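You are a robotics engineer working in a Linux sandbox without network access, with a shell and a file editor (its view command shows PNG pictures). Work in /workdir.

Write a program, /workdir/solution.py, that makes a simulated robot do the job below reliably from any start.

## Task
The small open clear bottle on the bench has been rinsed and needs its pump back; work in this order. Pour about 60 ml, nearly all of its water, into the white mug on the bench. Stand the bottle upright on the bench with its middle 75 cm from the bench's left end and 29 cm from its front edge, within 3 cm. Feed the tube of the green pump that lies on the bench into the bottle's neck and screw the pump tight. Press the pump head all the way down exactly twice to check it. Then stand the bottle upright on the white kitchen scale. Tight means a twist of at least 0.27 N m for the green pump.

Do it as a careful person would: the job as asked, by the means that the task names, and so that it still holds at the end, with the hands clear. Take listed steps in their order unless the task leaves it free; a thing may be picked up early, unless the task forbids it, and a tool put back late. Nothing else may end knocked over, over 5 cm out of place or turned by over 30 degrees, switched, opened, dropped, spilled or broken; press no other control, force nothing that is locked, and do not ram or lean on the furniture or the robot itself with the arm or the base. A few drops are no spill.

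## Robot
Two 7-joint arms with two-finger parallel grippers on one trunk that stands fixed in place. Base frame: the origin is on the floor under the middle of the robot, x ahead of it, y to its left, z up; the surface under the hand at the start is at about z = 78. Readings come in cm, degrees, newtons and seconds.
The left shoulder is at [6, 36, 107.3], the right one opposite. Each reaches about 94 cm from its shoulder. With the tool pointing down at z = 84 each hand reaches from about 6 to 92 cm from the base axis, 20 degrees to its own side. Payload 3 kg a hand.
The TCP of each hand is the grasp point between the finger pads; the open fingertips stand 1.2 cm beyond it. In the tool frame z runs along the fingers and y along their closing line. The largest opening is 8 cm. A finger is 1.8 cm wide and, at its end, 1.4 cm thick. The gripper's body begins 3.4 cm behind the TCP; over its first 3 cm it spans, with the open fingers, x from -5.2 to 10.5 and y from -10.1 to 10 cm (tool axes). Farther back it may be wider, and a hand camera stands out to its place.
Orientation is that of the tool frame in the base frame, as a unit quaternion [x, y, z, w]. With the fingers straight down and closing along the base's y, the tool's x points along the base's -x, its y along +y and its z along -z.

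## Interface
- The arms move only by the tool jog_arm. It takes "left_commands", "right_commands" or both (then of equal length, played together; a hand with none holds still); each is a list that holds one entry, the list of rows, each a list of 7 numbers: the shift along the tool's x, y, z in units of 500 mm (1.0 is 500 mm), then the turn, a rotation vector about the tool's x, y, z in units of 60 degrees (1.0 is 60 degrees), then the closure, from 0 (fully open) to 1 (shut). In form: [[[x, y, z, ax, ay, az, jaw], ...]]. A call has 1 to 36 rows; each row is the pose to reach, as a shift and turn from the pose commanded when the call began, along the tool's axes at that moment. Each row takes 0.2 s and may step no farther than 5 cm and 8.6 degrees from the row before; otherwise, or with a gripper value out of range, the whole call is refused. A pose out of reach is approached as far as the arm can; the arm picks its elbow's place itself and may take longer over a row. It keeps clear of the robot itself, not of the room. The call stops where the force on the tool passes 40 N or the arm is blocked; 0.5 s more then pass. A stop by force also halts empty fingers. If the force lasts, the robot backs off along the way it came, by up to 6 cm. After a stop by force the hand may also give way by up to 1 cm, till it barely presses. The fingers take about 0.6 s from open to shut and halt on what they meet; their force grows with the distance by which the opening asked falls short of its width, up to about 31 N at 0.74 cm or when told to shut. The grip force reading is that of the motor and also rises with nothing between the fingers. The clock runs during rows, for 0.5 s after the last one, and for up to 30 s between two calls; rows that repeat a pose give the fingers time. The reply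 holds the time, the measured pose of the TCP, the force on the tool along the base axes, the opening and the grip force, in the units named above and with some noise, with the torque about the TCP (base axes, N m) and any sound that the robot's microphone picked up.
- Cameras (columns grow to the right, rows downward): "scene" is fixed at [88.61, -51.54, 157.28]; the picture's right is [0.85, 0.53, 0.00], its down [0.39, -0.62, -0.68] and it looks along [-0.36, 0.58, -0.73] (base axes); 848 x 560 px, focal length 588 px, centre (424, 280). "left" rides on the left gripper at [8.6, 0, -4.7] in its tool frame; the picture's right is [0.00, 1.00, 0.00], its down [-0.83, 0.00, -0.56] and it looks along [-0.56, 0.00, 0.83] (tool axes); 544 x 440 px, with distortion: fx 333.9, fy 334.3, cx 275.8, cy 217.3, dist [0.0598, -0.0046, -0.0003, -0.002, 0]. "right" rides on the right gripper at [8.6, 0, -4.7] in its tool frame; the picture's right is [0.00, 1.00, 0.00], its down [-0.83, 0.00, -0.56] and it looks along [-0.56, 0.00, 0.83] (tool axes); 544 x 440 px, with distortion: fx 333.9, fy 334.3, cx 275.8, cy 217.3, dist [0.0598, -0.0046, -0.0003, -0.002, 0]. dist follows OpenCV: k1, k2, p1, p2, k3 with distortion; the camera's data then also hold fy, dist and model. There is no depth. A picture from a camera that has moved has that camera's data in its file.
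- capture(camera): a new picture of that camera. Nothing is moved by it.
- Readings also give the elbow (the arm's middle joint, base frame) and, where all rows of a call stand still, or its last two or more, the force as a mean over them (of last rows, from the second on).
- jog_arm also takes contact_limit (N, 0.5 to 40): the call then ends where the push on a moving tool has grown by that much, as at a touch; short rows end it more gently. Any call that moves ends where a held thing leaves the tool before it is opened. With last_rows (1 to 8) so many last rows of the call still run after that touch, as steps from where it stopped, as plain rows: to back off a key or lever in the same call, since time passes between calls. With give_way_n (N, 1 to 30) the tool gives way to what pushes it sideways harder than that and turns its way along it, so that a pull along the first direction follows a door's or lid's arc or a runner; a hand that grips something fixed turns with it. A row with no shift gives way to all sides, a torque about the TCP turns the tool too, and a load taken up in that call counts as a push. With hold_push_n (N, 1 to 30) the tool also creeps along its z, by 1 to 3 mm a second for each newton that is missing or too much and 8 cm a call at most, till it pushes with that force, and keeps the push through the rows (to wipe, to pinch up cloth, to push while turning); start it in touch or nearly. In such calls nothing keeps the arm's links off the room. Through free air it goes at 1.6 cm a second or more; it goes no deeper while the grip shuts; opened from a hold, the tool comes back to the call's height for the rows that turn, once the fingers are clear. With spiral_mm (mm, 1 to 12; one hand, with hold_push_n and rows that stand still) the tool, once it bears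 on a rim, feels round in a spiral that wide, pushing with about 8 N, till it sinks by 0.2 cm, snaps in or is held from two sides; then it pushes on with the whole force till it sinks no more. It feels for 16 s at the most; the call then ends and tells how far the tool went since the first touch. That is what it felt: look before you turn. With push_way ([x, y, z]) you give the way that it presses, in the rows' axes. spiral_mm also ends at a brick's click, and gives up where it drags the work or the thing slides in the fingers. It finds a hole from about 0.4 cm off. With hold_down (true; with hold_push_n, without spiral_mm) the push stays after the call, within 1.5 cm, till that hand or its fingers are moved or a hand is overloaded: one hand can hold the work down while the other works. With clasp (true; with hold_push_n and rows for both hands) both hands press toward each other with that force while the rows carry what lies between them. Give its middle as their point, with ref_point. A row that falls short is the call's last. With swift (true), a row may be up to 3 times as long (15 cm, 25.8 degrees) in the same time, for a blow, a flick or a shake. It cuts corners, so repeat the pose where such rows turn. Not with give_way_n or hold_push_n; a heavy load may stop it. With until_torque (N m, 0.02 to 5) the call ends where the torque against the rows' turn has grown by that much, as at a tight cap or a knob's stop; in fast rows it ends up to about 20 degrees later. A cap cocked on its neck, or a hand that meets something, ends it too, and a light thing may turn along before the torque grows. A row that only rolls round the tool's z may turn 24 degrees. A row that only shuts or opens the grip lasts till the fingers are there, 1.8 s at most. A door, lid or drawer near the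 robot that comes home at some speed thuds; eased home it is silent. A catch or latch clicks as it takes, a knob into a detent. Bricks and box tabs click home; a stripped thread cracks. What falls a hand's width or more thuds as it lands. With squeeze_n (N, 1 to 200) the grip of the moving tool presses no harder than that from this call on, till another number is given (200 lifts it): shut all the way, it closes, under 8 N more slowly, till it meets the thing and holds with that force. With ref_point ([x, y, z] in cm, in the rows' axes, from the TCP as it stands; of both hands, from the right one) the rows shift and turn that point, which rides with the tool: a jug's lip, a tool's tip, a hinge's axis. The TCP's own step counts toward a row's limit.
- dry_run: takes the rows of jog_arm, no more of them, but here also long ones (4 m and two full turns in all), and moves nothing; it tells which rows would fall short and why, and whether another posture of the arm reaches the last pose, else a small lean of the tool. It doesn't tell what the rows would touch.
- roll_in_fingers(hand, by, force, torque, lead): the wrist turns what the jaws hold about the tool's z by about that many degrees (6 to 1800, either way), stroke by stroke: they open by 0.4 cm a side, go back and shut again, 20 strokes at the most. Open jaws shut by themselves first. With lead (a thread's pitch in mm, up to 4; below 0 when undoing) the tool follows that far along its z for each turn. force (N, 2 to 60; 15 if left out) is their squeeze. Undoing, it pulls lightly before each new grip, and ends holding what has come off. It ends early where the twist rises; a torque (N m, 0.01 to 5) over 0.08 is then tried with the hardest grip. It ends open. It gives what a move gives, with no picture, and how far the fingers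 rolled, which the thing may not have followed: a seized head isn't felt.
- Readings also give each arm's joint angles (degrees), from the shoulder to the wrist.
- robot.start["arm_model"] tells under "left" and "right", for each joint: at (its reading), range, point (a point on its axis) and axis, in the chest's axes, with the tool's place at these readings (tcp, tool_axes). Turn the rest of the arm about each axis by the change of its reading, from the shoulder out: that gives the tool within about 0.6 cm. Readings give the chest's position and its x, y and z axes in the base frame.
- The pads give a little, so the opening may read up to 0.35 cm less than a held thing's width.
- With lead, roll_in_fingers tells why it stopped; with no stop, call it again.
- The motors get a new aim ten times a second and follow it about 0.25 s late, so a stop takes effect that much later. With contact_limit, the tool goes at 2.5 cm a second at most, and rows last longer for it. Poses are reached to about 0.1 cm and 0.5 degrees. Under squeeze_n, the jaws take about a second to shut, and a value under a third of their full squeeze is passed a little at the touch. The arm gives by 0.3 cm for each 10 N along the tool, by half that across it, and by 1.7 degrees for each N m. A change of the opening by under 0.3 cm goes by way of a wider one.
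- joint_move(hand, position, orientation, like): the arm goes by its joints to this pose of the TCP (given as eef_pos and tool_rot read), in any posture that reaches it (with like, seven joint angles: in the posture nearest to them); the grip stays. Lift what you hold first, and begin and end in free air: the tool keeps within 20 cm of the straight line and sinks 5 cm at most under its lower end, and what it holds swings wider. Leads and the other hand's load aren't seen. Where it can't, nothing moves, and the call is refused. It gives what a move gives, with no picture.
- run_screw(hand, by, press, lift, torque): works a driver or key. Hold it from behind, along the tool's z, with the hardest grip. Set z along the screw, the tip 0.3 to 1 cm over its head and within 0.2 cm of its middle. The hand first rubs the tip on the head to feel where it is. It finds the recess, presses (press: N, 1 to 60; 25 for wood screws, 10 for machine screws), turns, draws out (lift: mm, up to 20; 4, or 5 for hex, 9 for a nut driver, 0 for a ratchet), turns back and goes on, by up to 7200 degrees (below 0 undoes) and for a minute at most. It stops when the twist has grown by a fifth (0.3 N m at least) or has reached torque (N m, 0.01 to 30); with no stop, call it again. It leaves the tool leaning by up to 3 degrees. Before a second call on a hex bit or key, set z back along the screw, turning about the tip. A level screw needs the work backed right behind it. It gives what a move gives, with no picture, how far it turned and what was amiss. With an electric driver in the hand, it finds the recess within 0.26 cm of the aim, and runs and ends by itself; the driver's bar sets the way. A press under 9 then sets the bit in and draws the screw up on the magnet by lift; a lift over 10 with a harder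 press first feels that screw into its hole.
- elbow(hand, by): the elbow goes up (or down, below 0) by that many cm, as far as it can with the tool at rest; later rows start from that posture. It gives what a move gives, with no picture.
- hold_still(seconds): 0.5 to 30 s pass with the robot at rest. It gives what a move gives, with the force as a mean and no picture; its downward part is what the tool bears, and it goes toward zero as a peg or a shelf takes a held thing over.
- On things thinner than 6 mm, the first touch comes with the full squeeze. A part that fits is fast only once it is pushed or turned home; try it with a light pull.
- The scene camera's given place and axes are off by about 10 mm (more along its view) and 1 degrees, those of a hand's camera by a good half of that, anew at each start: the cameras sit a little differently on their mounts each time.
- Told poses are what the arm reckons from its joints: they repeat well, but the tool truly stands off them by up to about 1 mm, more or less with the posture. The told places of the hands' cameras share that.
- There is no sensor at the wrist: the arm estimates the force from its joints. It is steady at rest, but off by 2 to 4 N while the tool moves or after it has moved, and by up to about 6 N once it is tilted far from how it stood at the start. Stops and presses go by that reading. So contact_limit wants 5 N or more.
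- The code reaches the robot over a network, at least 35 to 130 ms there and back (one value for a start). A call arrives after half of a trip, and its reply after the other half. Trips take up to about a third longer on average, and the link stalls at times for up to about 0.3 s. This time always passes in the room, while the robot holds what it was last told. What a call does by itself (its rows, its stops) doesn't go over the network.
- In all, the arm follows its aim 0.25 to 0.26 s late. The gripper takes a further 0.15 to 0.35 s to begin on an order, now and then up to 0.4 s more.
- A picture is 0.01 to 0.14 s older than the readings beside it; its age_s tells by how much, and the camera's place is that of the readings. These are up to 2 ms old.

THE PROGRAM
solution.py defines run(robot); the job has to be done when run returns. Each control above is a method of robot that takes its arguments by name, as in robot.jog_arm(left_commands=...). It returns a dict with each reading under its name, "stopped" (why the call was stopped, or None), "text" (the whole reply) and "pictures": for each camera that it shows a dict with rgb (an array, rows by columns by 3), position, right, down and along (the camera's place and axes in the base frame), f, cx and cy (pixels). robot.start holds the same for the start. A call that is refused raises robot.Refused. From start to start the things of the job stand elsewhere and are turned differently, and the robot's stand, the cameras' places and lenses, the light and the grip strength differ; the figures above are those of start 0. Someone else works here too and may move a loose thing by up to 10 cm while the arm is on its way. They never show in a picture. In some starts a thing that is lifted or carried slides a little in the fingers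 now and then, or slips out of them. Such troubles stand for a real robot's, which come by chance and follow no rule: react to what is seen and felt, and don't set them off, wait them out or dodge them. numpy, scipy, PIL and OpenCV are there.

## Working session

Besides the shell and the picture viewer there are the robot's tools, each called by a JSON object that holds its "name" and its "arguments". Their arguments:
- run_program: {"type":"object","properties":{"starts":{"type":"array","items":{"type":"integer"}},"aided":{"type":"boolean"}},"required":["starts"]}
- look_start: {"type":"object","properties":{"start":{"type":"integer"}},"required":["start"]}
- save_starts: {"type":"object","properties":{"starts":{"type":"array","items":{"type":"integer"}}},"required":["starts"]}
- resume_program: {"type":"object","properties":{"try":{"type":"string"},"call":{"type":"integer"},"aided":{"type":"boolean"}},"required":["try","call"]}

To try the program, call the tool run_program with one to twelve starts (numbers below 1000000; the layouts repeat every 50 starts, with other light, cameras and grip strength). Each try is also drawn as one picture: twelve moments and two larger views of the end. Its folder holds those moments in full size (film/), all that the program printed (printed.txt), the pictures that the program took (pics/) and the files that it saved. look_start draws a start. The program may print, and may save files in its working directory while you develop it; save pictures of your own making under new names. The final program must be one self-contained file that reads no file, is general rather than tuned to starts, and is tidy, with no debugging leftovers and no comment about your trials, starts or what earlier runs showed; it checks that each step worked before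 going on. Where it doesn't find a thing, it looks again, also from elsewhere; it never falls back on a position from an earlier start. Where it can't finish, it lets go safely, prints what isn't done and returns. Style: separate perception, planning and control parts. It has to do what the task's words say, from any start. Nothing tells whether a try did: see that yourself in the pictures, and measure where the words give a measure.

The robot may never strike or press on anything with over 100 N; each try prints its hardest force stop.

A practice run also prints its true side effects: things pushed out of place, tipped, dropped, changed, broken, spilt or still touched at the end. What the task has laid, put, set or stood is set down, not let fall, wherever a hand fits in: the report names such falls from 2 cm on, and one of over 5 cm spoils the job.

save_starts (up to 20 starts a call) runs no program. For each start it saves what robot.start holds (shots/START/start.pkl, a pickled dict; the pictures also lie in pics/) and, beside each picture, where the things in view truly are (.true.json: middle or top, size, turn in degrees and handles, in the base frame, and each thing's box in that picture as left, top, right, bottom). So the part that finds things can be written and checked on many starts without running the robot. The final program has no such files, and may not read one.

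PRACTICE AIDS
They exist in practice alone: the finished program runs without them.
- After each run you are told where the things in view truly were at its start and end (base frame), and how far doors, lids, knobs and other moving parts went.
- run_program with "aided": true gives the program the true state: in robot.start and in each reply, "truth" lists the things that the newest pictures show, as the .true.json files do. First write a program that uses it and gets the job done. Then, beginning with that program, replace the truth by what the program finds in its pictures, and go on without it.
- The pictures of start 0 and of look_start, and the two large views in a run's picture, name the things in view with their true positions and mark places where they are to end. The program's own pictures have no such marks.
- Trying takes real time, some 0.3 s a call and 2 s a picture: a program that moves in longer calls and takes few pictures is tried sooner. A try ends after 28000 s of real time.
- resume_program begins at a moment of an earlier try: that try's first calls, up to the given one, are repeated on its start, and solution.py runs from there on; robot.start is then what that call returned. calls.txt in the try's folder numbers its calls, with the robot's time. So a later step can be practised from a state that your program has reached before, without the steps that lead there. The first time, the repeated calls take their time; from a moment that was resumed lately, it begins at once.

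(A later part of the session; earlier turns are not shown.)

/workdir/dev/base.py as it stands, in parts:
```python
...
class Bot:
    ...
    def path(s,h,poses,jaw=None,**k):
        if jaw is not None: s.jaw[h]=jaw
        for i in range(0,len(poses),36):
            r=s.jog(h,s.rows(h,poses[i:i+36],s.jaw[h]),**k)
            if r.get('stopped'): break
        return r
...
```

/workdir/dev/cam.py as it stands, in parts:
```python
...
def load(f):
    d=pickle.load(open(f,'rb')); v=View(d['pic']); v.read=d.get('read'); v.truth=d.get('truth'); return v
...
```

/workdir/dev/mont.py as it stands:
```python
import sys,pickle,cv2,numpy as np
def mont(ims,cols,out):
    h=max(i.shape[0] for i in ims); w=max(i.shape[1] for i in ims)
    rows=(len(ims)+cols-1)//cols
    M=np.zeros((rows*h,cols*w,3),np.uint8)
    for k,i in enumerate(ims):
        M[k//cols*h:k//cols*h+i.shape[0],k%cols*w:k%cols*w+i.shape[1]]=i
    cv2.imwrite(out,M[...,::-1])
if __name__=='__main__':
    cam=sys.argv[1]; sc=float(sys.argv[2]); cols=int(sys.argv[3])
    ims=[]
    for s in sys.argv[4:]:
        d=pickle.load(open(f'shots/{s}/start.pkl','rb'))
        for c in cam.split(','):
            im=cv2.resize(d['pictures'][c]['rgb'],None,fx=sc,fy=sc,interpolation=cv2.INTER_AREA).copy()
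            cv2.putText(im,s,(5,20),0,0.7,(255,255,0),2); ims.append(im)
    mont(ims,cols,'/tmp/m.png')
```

```bash
cd /workdir && ls -la . dev runs && cat dev/base.py && cat dev/cam.py && cat dev/show.py
```

```text
.:
total 36
drwxr-xr-x  7 agent agent 4096 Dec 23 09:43 .
drwxr-xr-x 22 root  root  4096 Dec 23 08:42 ..
drwxr-xr-x  2 agent agent 4096 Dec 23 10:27 dev
drwxr-xr-x  2 agent agent 4096 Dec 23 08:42 pics
drwxr-xr-x 20 agent agent 4096 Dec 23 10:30 runs
drwxr-xr-x 32 agent agent 4096 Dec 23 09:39 shots
-rw-r--r--  1 agent agent 5021 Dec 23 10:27 solution.py
drwxr-xr-x  3 agent agent 4096 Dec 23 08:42 start0

dev:
total 76
drwxr-xr-x 2 agent agent 4096 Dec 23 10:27 .
drwxr-xr-x 7 agent agent 4096 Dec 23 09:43 ..
-rw-r--r-- 1 agent agent 2982 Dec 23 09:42 base.py
-rw-r--r-- 1 agent agent 1695 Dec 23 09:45 cam.py
-rw-r--r-- 1 agent agent 1135 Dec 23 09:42 e1.py
-rw-r--r-- 1 agent agent 2270 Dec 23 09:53 e2.py
-rw-r--r-- 1 agent agent 1728 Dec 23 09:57 e3.py
-rw-r--r-- 1 agent agent 1447 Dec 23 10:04 e4.py
-rw-r--r-- 1 agent agent 1189 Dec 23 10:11 e5.py
-rw-r--r-- 1 agent agent 1883 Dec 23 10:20 e6.py
-rw-r--r-- 1 agent agent 2039 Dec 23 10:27 e7.py
-rw-r--r-- 1 agent agent 2610 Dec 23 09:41 kin.py
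-rw-r--r-- 1 agent agent  766 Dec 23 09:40 mont.py
-rw-r--r-- 1 agent agent 1606 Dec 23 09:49 pourk.py
-rw-r--r-- 1 agent agent 1044 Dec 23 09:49 pourk2.py
-rw-r--r-- 1 agent agent 1418 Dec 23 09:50 pourk3.py
-rw-r--r-- 1 agent agent 2009 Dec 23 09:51 pourk4.py
-rw-r--r-- 1 agent agent  483 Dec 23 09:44 show.py
-rw-r--r-- 1 agent agent  997 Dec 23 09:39 summ.py

runs:
total 80
drwxr-xr-x 20 agent agent 4096 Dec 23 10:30 .
drwxr-xr-x  7 agent agent 4096 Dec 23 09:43 ..
drwxr-xr-x  4 agent agent 4096 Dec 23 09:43 003_start0
drwxr-xr-x  4 agent agent 4096 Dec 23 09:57 004_start0
drwxr-xr-x  4 agent agent 4096 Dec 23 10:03 005_start0
drwxr-xr-x  4 agent agent 4096 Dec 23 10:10 006_start0
drwxr-xr-x  4 agent agent 4096 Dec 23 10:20 007_start0
drwxr-xr-x  4 agent agent 4096 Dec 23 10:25 008_start0
drwxr-xr-x  4 agent agent 4096 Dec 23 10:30 009_start51
drwxr-xr-x  4 agent agent 4096 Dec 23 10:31 009_start52
drwxr-xr-x  4 agent agent 4096 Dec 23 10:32 009_start53
drwxr-xr-x  4 agent agent 4096 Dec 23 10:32 009_start54
drwxr-xr-x  4 agent agent 4096 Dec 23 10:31 009_start55
drwxr-xr-x  4 agent agent 4096 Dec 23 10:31 009_start56
drwxr-xr-x  4 agent agent 4096 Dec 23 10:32 009_start57
drwxr-xr-x  4 agent agent 4096 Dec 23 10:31 009_start58
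drwxr-xr-x  4 agent agent 4096 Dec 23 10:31 009_start65
drwxr-xr-x  4 agent agent 4096 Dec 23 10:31 009_start71
drwxr-xr-x  4 agent agent 4096 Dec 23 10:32 009_start73
drwxr-xr-x  4 agent agent 4096 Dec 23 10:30 009_start77
import numpy as np, cv2, time, pickle, json
from scipy.spatial.transform import Rotation as Rot
np.set_printoptions(precision=2,suppress=True,linewidth=200)
def unit(v): v=np.asarray(v,float); return v/np.linalg.norm(v)
def rot(axis,deg):
    x,y,z=axis; a=np.radians(deg); K=np.array([[0,-z,y],[z,0,-x],[-y,x,0]])
    return np.eye(3)+np.sin(a)*K+(1-np.cos(a))*K@K
X,Y,Z=np.eye(3)
def side_frame(yaw,pitch):
    y,p=np.radians([yaw,pitch]); z=np.array([np.cos(y)*np.cos(p),np.sin(y)*np.cos(p),-np.sin(p)])
    x=np.array([np.cos(y)*np.sin(p),np.sin(y)*np.sin(p),np.cos(p)])
    return np.column_stack([x,np.cross(z,x),z])
def down_frame(yaw): return side_frame(yaw+180,90)
CAM=np.array([8.6,0,-4.7]); CAMDIR=unit([-.56,0,.83])
def look_pose(target,R,dist):
    return np.array(target,float)-R@(CAM+dist*CAMDIR)
class Bot:
    def __init__(s,robot):
        s.r=robot; s.last=robot.start; s.jaw={'left':0.,'right':0.}; s.n=0; s.truth={}
        s.note(robot.start)
    def note(s,r):
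        if 'left_eef_pos' in r: s.last=r
        t=r.get('truth')
        if t:
            if isinstance(t,dict): t=t.get('things',[])
            for x in t: s.truth[x['name']]=x
        return r
    def pose(s,h):
        return np.array(s.last[h+'_eef_pos']),Rot.from_quat(s.last[h+'_tool_rot']).as_matrix()
    def rows(s,h,poses,jaw):
        p0,R0=s.pose(h)
        return [[*(R0.T@(p-p0)/50),*(np.degrees(Rot.from_matrix(R0.T@R).as_rotvec())/60),jaw] for p,R in poses]
    def jog(s,h,rows,**k):
        rows=[[float(v) for v in r] for r in rows]
        r=s.note(s.r.jog_arm(**{h+'_commands':[rows]},**k))
        if r.get('stopped'): print('STOP',h,r['stopped'])
        return r
    def path(s,h,poses,jaw=None,**k):
        if jaw is not None: s.jaw[h]=jaw
        for i in range(0,len(poses),36):
            r=s.jog(h,s.rows(h,poses[i:i+36],s.jaw[h]),**k)
            if r.get('stopped'): break
        return r
    def move(s,h,p,R=None,jaw=None,step=3.,turn=6.,**k):
        p0,R0=s.pose(h); p=np.array(p,float)
        if R is None: R=R0
        rv=Rot.from_matrix(R0.T@R).as_rotvec()
        n=int(max(1,np.ceil(np.linalg.norm(p-p0)/step),np.ceil(np.degrees(np.linalg.norm(rv))/turn)))
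        r=s.path(h,[(p0+(p-p0)*i/n,R0@Rot.from_rotvec(rv*i/n).as_matrix()) for i in range(1,n+1)],jaw,**k)
        p1,R1=s.pose(h)
        print(f'move {h} t={r["t"]:.1f} at',p1,'err',p1-p,'%.1f'%np.degrees(Rot.from_matrix(R1.T@R).magnitude()),'q',s.last[h+'_joint angles'],'F',s.last[h+'_contact_force'])
        return r
    def grip(s,h,jaw,n=1,**k):
        s.jaw[h]=jaw; r=s.jog(h,[[0,0,0,0,0,0,jaw]]*n,**k)
        print('grip',h,r[h+'_opening'],r[h+'_finger_force'],r[h+'_contact_force'],r[h+'_ft_torque']); return r
    def cap(s,c,name=None):
        r=s.note(s.r.capture(camera=c)); p=r['pictures'][c]
        if name:
            pickle.dump(dict(pic=p,read={k:v for k,v in s.last.items() if k not in('pictures','text')},truth=dict(s.truth)),open(name+'.pkl','wb'))
        return p
import numpy as np, cv2, pickle
class View:
    def __init__(s,p):
        s.rgb=p['rgb']; s.o=np.array(p['position'],float); s.R=np.array([p['right'],p['down'],p['along']],float)
        s.K=np.array([[p['f'],0,p['cx']],[0,p.get('fy',p['f']),p['cy']],[0,0,1.]]); s.d=np.array(p.get('dist',np.zeros(5)),float)
    def project(s,P):
        P=np.asarray(P,float); c=(P-s.o)@s.R.T; x=c[...,0]/c[...,2]; y=c[...,1]/c[...,2]; r=x*x+y*y
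        k1,k2,p1,p2,k3=s.d; g=1+r*(k1+r*(k2+r*k3))
        return np.stack([(x*g+2*p1*x*y+p2*(r+2*x*x))*s.K[0,0]+s.K[0,2],(y*g+p1*(r+2*y*y)+2*p2*x*y)*s.K[1,1]+s.K[1,2]],-1)
    def rays(s,uv):
        uv=np.asarray(uv,float); n=cv2.undistortPoints(uv.reshape(-1,1,2),s.K,s.d).reshape(-1,2)
        return (np.c_[n,np.ones(len(n))]@s.R).reshape(uv.shape[:-1]+(3,))
    def level(s,uv,z):
        r=s.rays(uv); return s.o+r*((z-s.o[2])/r[...,2])[...,None]
    def ortho(s,o,a,b,ra,rb,res):
        A,B=np.meshgrid(np.arange(*ra,res),np.arange(*rb,res))
        uv=s.project(np.array(o)+A[...,None]*np.array(a)+B[...,None]*np.array(b)).astype(np.float32)
        return cv2.remap(s.rgb,uv[...,0],uv[...,1],cv2.INTER_CUBIC)
def load(f):
    d=pickle.load(open(f,'rb')); v=View(d['pic']); v.read=d.get('read'); v.truth=d.get('truth'); return v
def grid(im,ra,rb,res,step=1):
    im=im.copy()
    for a in np.arange(np.ceil(ra[0]),ra[1],step):
        u=int(round((a-ra[0])/res)); im[::4,min(u,im.shape[1]-1)]=(255,255,0); cv2.putText(im,'%g'%a,(u+2,12),0,.4,(255,255,0),1)
    for b in np.arange(np.ceil(rb[0]),rb[1],step):
        u=int(round((b-rb[0])/res)); im[min(u,im.shape[0]-1),::4]=(255,255,0); cv2.putText(im,'%g'%b,(2,u+12),0,.4,(255,255,0),1)
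    return im
import sys,pickle,cv2,numpy as np,glob
sys.path.insert(0,'/workdir/dev')
from mont import mont
d=sys.argv[1]; sc=float(sys.argv[2]); cols=int(sys.argv[3]); ims=[]
for n in sys.argv[4:]:
    f=glob.glob(f'{d}/**/{n}.pkl',recursive=True)[0]
    im=pickle.load(open(f,'rb'))['pic']['rgb']
    im=cv2.resize(im,None,fx=sc,fy=sc,interpolation=cv2.INTER_CUBIC if sc>1 else cv2.INTER_AREA).copy()
    cv2.putText(im,n,(5,20),0,0.7,(255,255,0),2); ims.append(im)
mont(ims,cols,'/tmp/m.png')
```

```bash
cd /workdir && cat dev/e7.py && cat dev/kin.py && ls runs/009_start51 runs/009_start51/* | head -60
```

```text
def bearing(h,p):
    return np.degrees(np.arctan2(p[1]-(36 if h=='left' else -36),p[0]-6))
def tr(b,n):
    t=b.truth[n]; print('  TRUE',n,t['centre'],t['yaw'],t['tilt'])
def campose(c,yaw,pitch):
    R=side_frame(yaw,pitch); return np.array(c,float)-R@CAM,R
def run(robot):
    b=Bot(robot); T=b.truth
    b.move('left',*campose([45,45,130],180,58),step=4.5,turn=8); b.cap('left','corner')
    b.move('left',*campose([56,16,128],180,72),step=4.5,turn=8)
    b.move('right',*campose([56,-20,128],180,72),step=4.5,turn=8); b.cap('left','sl'); b.cap('right','sr')
    bot=np.array(T['clear bottle']['centre']); mug=np.array(T['mug']['centre'][:2]); tr(b,'clear bottle'); tr(b,'mug')
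    h='left' if np.hypot(*(mug-[6,36]))<np.hypot(*(mug-[6,-36])) else 'right'; o='left' if h=='right' else 'right'
    s=1 if h=='left' else -1; P=8
    b.move(o,[50,-s*42,118],down_frame(0),step=4.5,turn=8)
    gy=bearing(h,bot)+s*58; R=side_frame(gy,P); d=unit(R[:,2]*[1,1,0])
    b.move(h,*campose([*bot[:2],108],gy+s*35,56),step=4.5,turn=8); b.cap(h,'top'); tr(b,'clear bottle')
    bot=np.array(T['clear bottle']['centre']); g=np.r_[bot[:2],84.5]
    b.move(h,g-12*d+[0,0,9],side_frame(gy+s*12,30),step=4.5,turn=8)
    b.move(h,g-9*d+[0,0,1.5],R,step=4.5,turn=8); b.cap(h,'side'); tr(b,'clear bottle')
    bot=np.array(T['clear bottle']['centre']); g=np.r_[bot[:2],84.5]
    b.move(h,g-.3*d,R,step=2); b.cap(h,'at'); tr(b,'clear bottle')
    b.grip(h,1,squeeze_n=25)
    b.move(h,g+[0,0,11],R); b.cap(h,'lifted');tr(b,'clear bottle')
    u=np.array([np.cos(np.radians(P)),0,-np.sin(np.radians(P))]); be=bearing(h,mug)
    def pose(th,back,z):
        R=rot(Z,be-s*56)@rot(Y,th)@rot(Z,s*np.interp(th,[45,115],[55,73]))@side_frame(0,P)
        a=R@u; dn=unit(-Z+a*a[2]); hh=unit(a*[1,1,0])
        lip=np.r_[mug,z]-1.3*hh-back*unit(R[:,2]*[1,1,0])
        return lip-6.3*a-1.1*dn-.3*R[:,2],R
    b.move(h,*pose(35,6,102)); b.cap(h,'mug'); tr(b,'mug'); tr(b,'clear bottle')
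    b.move(h,*pose(55,0,97)); b.cap(h,'mug2'); tr(b,'mug'); tr(b,'clear bottle')
import numpy as np, pickle
from scipy.spatial.transform import Rotation as Rot
def unit(v): v=np.asarray(v,float); return v/np.linalg.norm(v)
def rot(axis,deg):
    x,y,z=axis; a=np.radians(deg); K=np.array([[0,-z,y],[z,0,-x],[-y,x,0]])
    return np.eye(3)+np.sin(a)*K+(1-np.cos(a))*K@K
def side_frame(yaw,pitch):
    """tool z toward yaw, pitched down; camera on top"""
    y,p=np.radians([yaw,pitch]); z=np.array([np.cos(y)*np.cos(p),np.sin(y)*np.cos(p),-np.sin(p)])
    x=np.array([np.cos(y)*np.sin(p),np.sin(y)*np.sin(p),np.cos(p)])
    return np.column_stack([x,np.cross(z,x),z])
class Kin:
    def __init__(s,start,side):
        m=start['arm_model'][side]; c=np.array(start['chest position'])
        s.at=np.array(m['at']); s.lim=np.array(m['range']); s.pt=np.array(m['point'])+c
        s.ax=np.array([unit(a) for a in m['axis']]); s.tcp=np.array(m['tcp'])+c
        s.R0=Rot.from_matrix(np.array(m['tool_axes']).T).as_matrix()
    def fk(s,q):
        R=np.eye(3); t=np.zeros(3); P=[];A=[]
        for i in range(7):
            P.append(R@s.pt[i]+t); A.append(R@s.ax[i])
            r=rot(s.ax[i],q[i]-s.at[i]); t=t+R@(s.pt[i]-r@s.pt[i]); R=R@r
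        return R@s.tcp+t,R@s.R0,np.array(P),np.array(A)
    def ik(s,p,R,q0,n=80,margin=4):
        q=np.array(q0,float)
        for _ in range(n):
            pp,RR,P,A=s.fk(q)
            e=np.r_[(p-pp)/30,Rot.from_matrix(R@RR.T).as_rotvec()]
            if np.abs(e).max()<1e-3: return q
            J=np.vstack([np.cross(A,pp-P).T/30,A.T])
            d=np.degrees(J.T@np.linalg.solve(J@J.T+1e-3*np.eye(6),e))
            d*=min(1,20/np.abs(d).max())
            q=np.clip(q+d,s.lim[:,0]+margin,s.lim[:,1]-margin)
        return None
if __name__=='__main__':
    np.set_printoptions(precision=0,suppress=True,linewidth=200)
    d=pickle.load(open('shots/0/start.pkl','rb'))
    rng=np.random.default_rng(0)
    for side,sg in(('left',-1),):
        k=Kin(d,side)
        for pos in ([51,-5,84],[71,5,84],[50,9,84],[68,15,84],[85,28,86]):
          for yaw in (-120,-90,-60,-30,0,30):
            R=side_frame(yaw,8); sols=[]
            for t in range(25):
                q0=k.at+rng.normal(size=7)*[40,30,50,20,90,40,90]
                q=k.ik(np.array(pos,float),R,np.clip(q0,k.lim[:,0]+5,k.lim[:,1]-5))
                if q is not None:
                    _,_,P,A=k.fk(q); m=np.minimum(q-k.lim[:,0],k.lim[:,1]-q).min()
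                    sols.append((min(m,30)+2*min(P[4][2]-78,12)+min(P[3][2]-100,20)*.5-abs(q[0])*.05,q,P[3],P[4]))
            sols.sort(key=lambda s:-s[0])
            print(pos,yaw,len(sols),*(sols[0][1:] if sols else ''))
runs/009_start51/at.pkl
runs/009_start51/calls.txt
runs/009_start51/corner.pkl
runs/009_start51/film.png
runs/009_start51/lifted.pkl
runs/009_start51/mug.pkl
runs/009_start51/mug2.pkl
runs/009_start51/printed.txt
runs/009_start51/side.pkl
runs/009_start51/sl.pkl
runs/009_start51/solution.py
runs/009_start51/sr.pkl
runs/009_start51/top.pkl

runs/009_start51:
at.pkl
calls.txt
corner.pkl
film
film.png
lifted.pkl
mug.pkl
mug2.pkl
pics
printed.txt
side.pkl
sl.pkl
solution.py
sr.pkl
top.pkl

runs/009_start51/film:
00_0s.png
01_0s.png
02_7s.png
03_7s.png
04_12s.png
05_12s.png
06_17s.png
07_17s.png
08_23s.png
09_23s.png
10_23s.png
11_23s.png

runs/009_start51/pics:
000_left.json
000_left.png
000_right.json
000_right.png
000_scene.json
000_scene.png
002_left.json
002_left.png
005_left.json
005_left.png
006_right.json
006_right.png
010_left.json
010_left.png
```

```bash
cd /workdir && python3 dev/show.py runs/009_start51 1 3 corner sl sr top side at lifted mug mug2 && cp /tmp/m.png /tmp/m1.png
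```

```text
(no output)
```

View /tmp/m1.png

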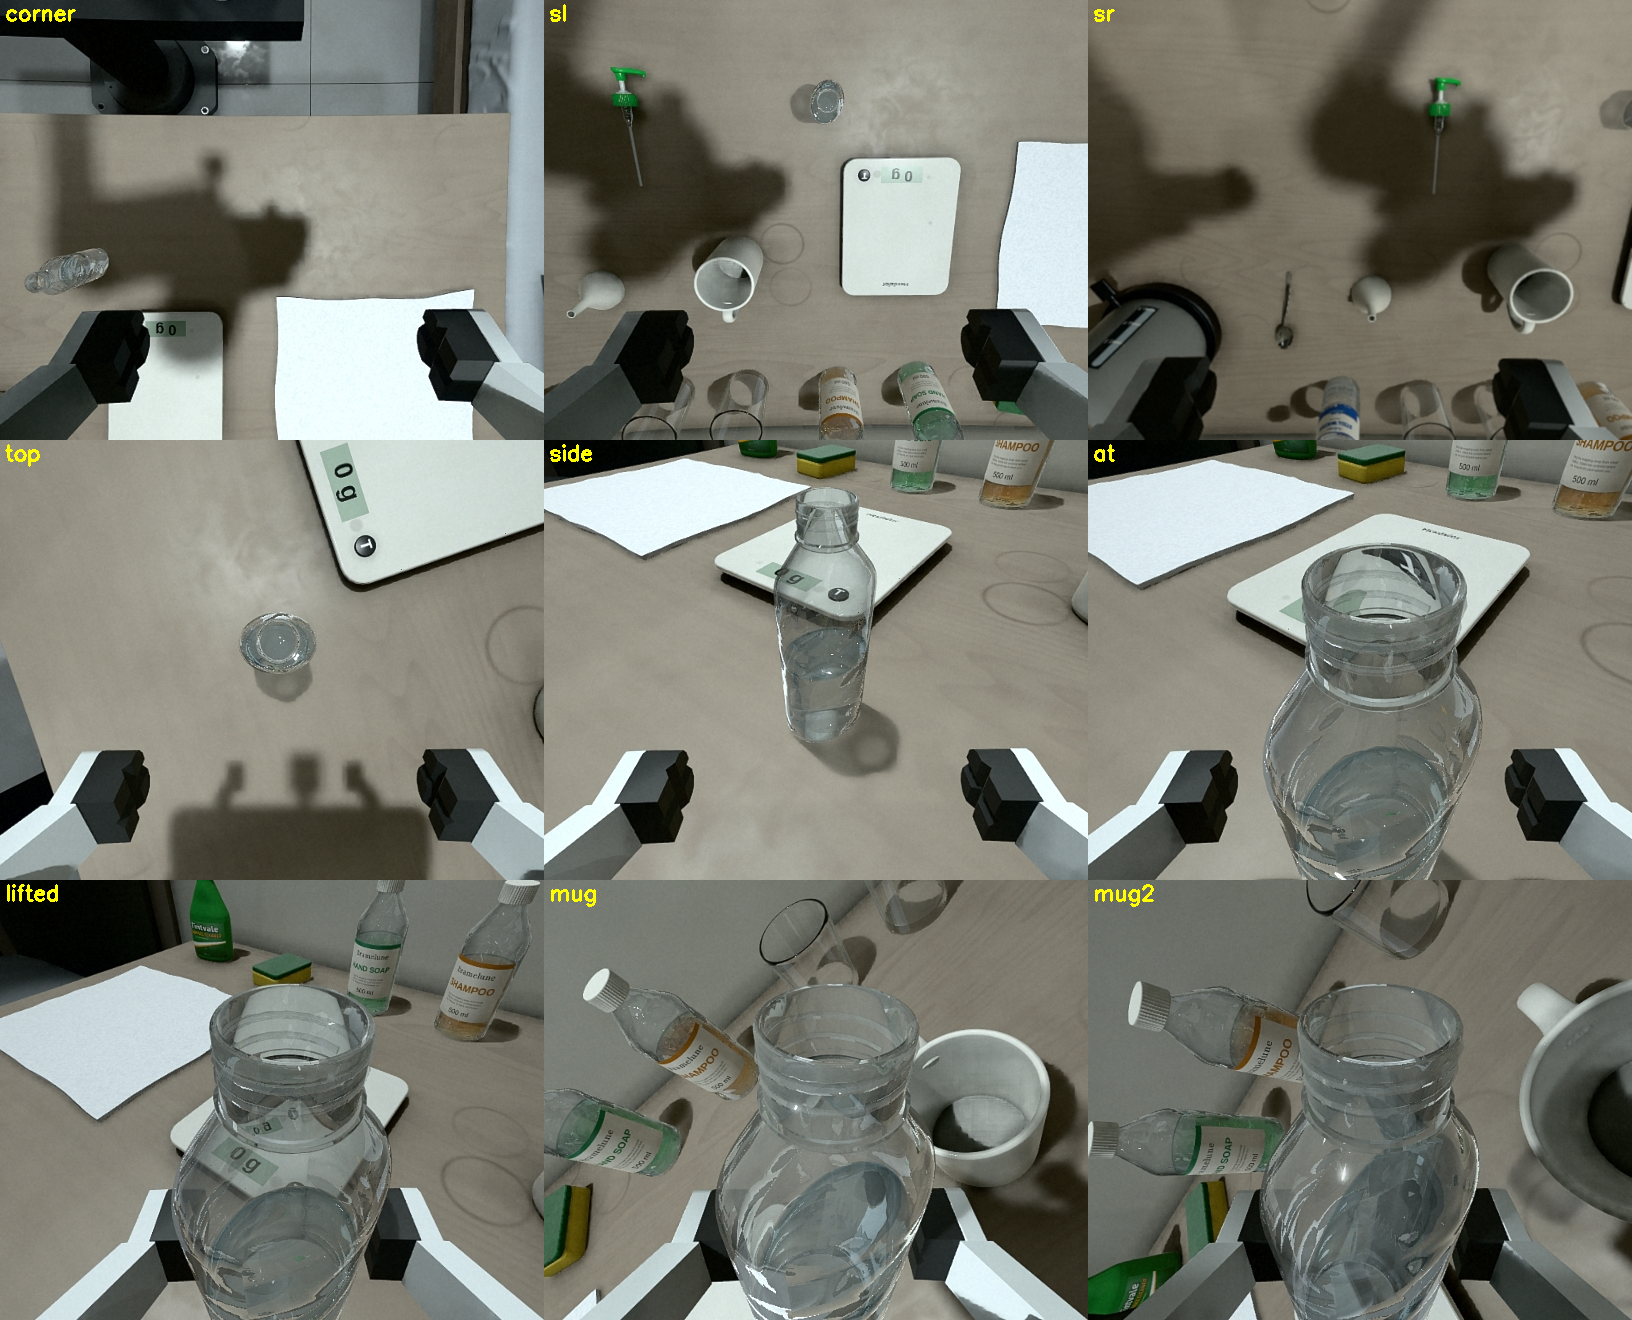

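View /workdir/start0/pics/000_scene.png

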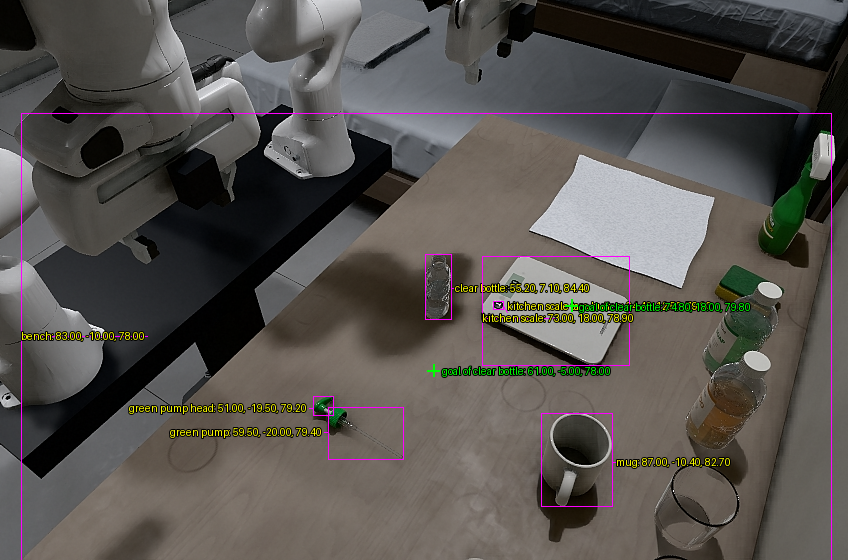

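```bash
cd /workdir && cat > dev/across.py <<'E'
import sys,pickle,cv2,numpy as np,glob
sys.path.insert(0,'/workdir/dev')
from mont import mont
pat=sys.argv[1]; sc=float(sys.argv[2]); cols=int(sys.argv[3]); out=sys.argv[4]; ims=[]
for d in sorted(glob.glob(pat)):
  for n in sys.argv[5:]:
    fs=glob.glob(f'{d}/{n}.pkl')
    if not fs: continue
    im=pickle.load(open(fs[0],'rb'))['pic']['rgb']
    im=cv2.resize(im,None,fx=sc,fy=sc,interpolation=cv2.INTER_CUBIC if sc>1 else cv2.INTER_AREA).copy()
    cv2.putText(im,d.split('start')[-1]+' '+n,(5,20),0,0.6,(255,255,0),2); ims.append(im)
mont(ims,cols,out)
E
python3 dev/across.py 'runs/009*' 0.8 4 /tmp/m1.png sl; python3 dev/across.py 'runs/009*' 0.8 4 /tmp/m2.png corner;  python3 dev/across.py 'runs/009*' 0.8 4 /tmp/m3.png top; cat dev/mont.py
```

```text
import sys,pickle,cv2,numpy as np
def mont(ims,cols,out):
    h=max(i.shape[0] for i in ims); w=max(i.shape[1] for i in ims)
    rows=(len(ims)+cols-1)//cols
    M=np.zeros((rows*h,cols*w,3),np.uint8)
    for k,i in enumerate(ims):
        M[k//cols*h:k//cols*h+i.shape[0],k%cols*w:k%cols*w+i.shape[1]]=i
    cv2.imwrite(out,M[...,::-1])
if __name__=='__main__':
    cam=sys.argv[1]; sc=float(sys.argv[2]); cols=int(sys.argv[3])
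    ims=[]
    for s in sys.argv[4:]:
        d=pickle.load(open(f'shots/{s}/start.pkl','rb'))
        for c in cam.split(','):
            im=cv2.resize(d['pictures'][c]['rgb'],None,fx=sc,fy=sc,interpolation=cv2.INTER_AREA).copy()
            cv2.putText(im,s,(5,20),0,0.7,(255,255,0),2); ims.append(im)
    mont(ims,cols,'/tmp/m.png')
```

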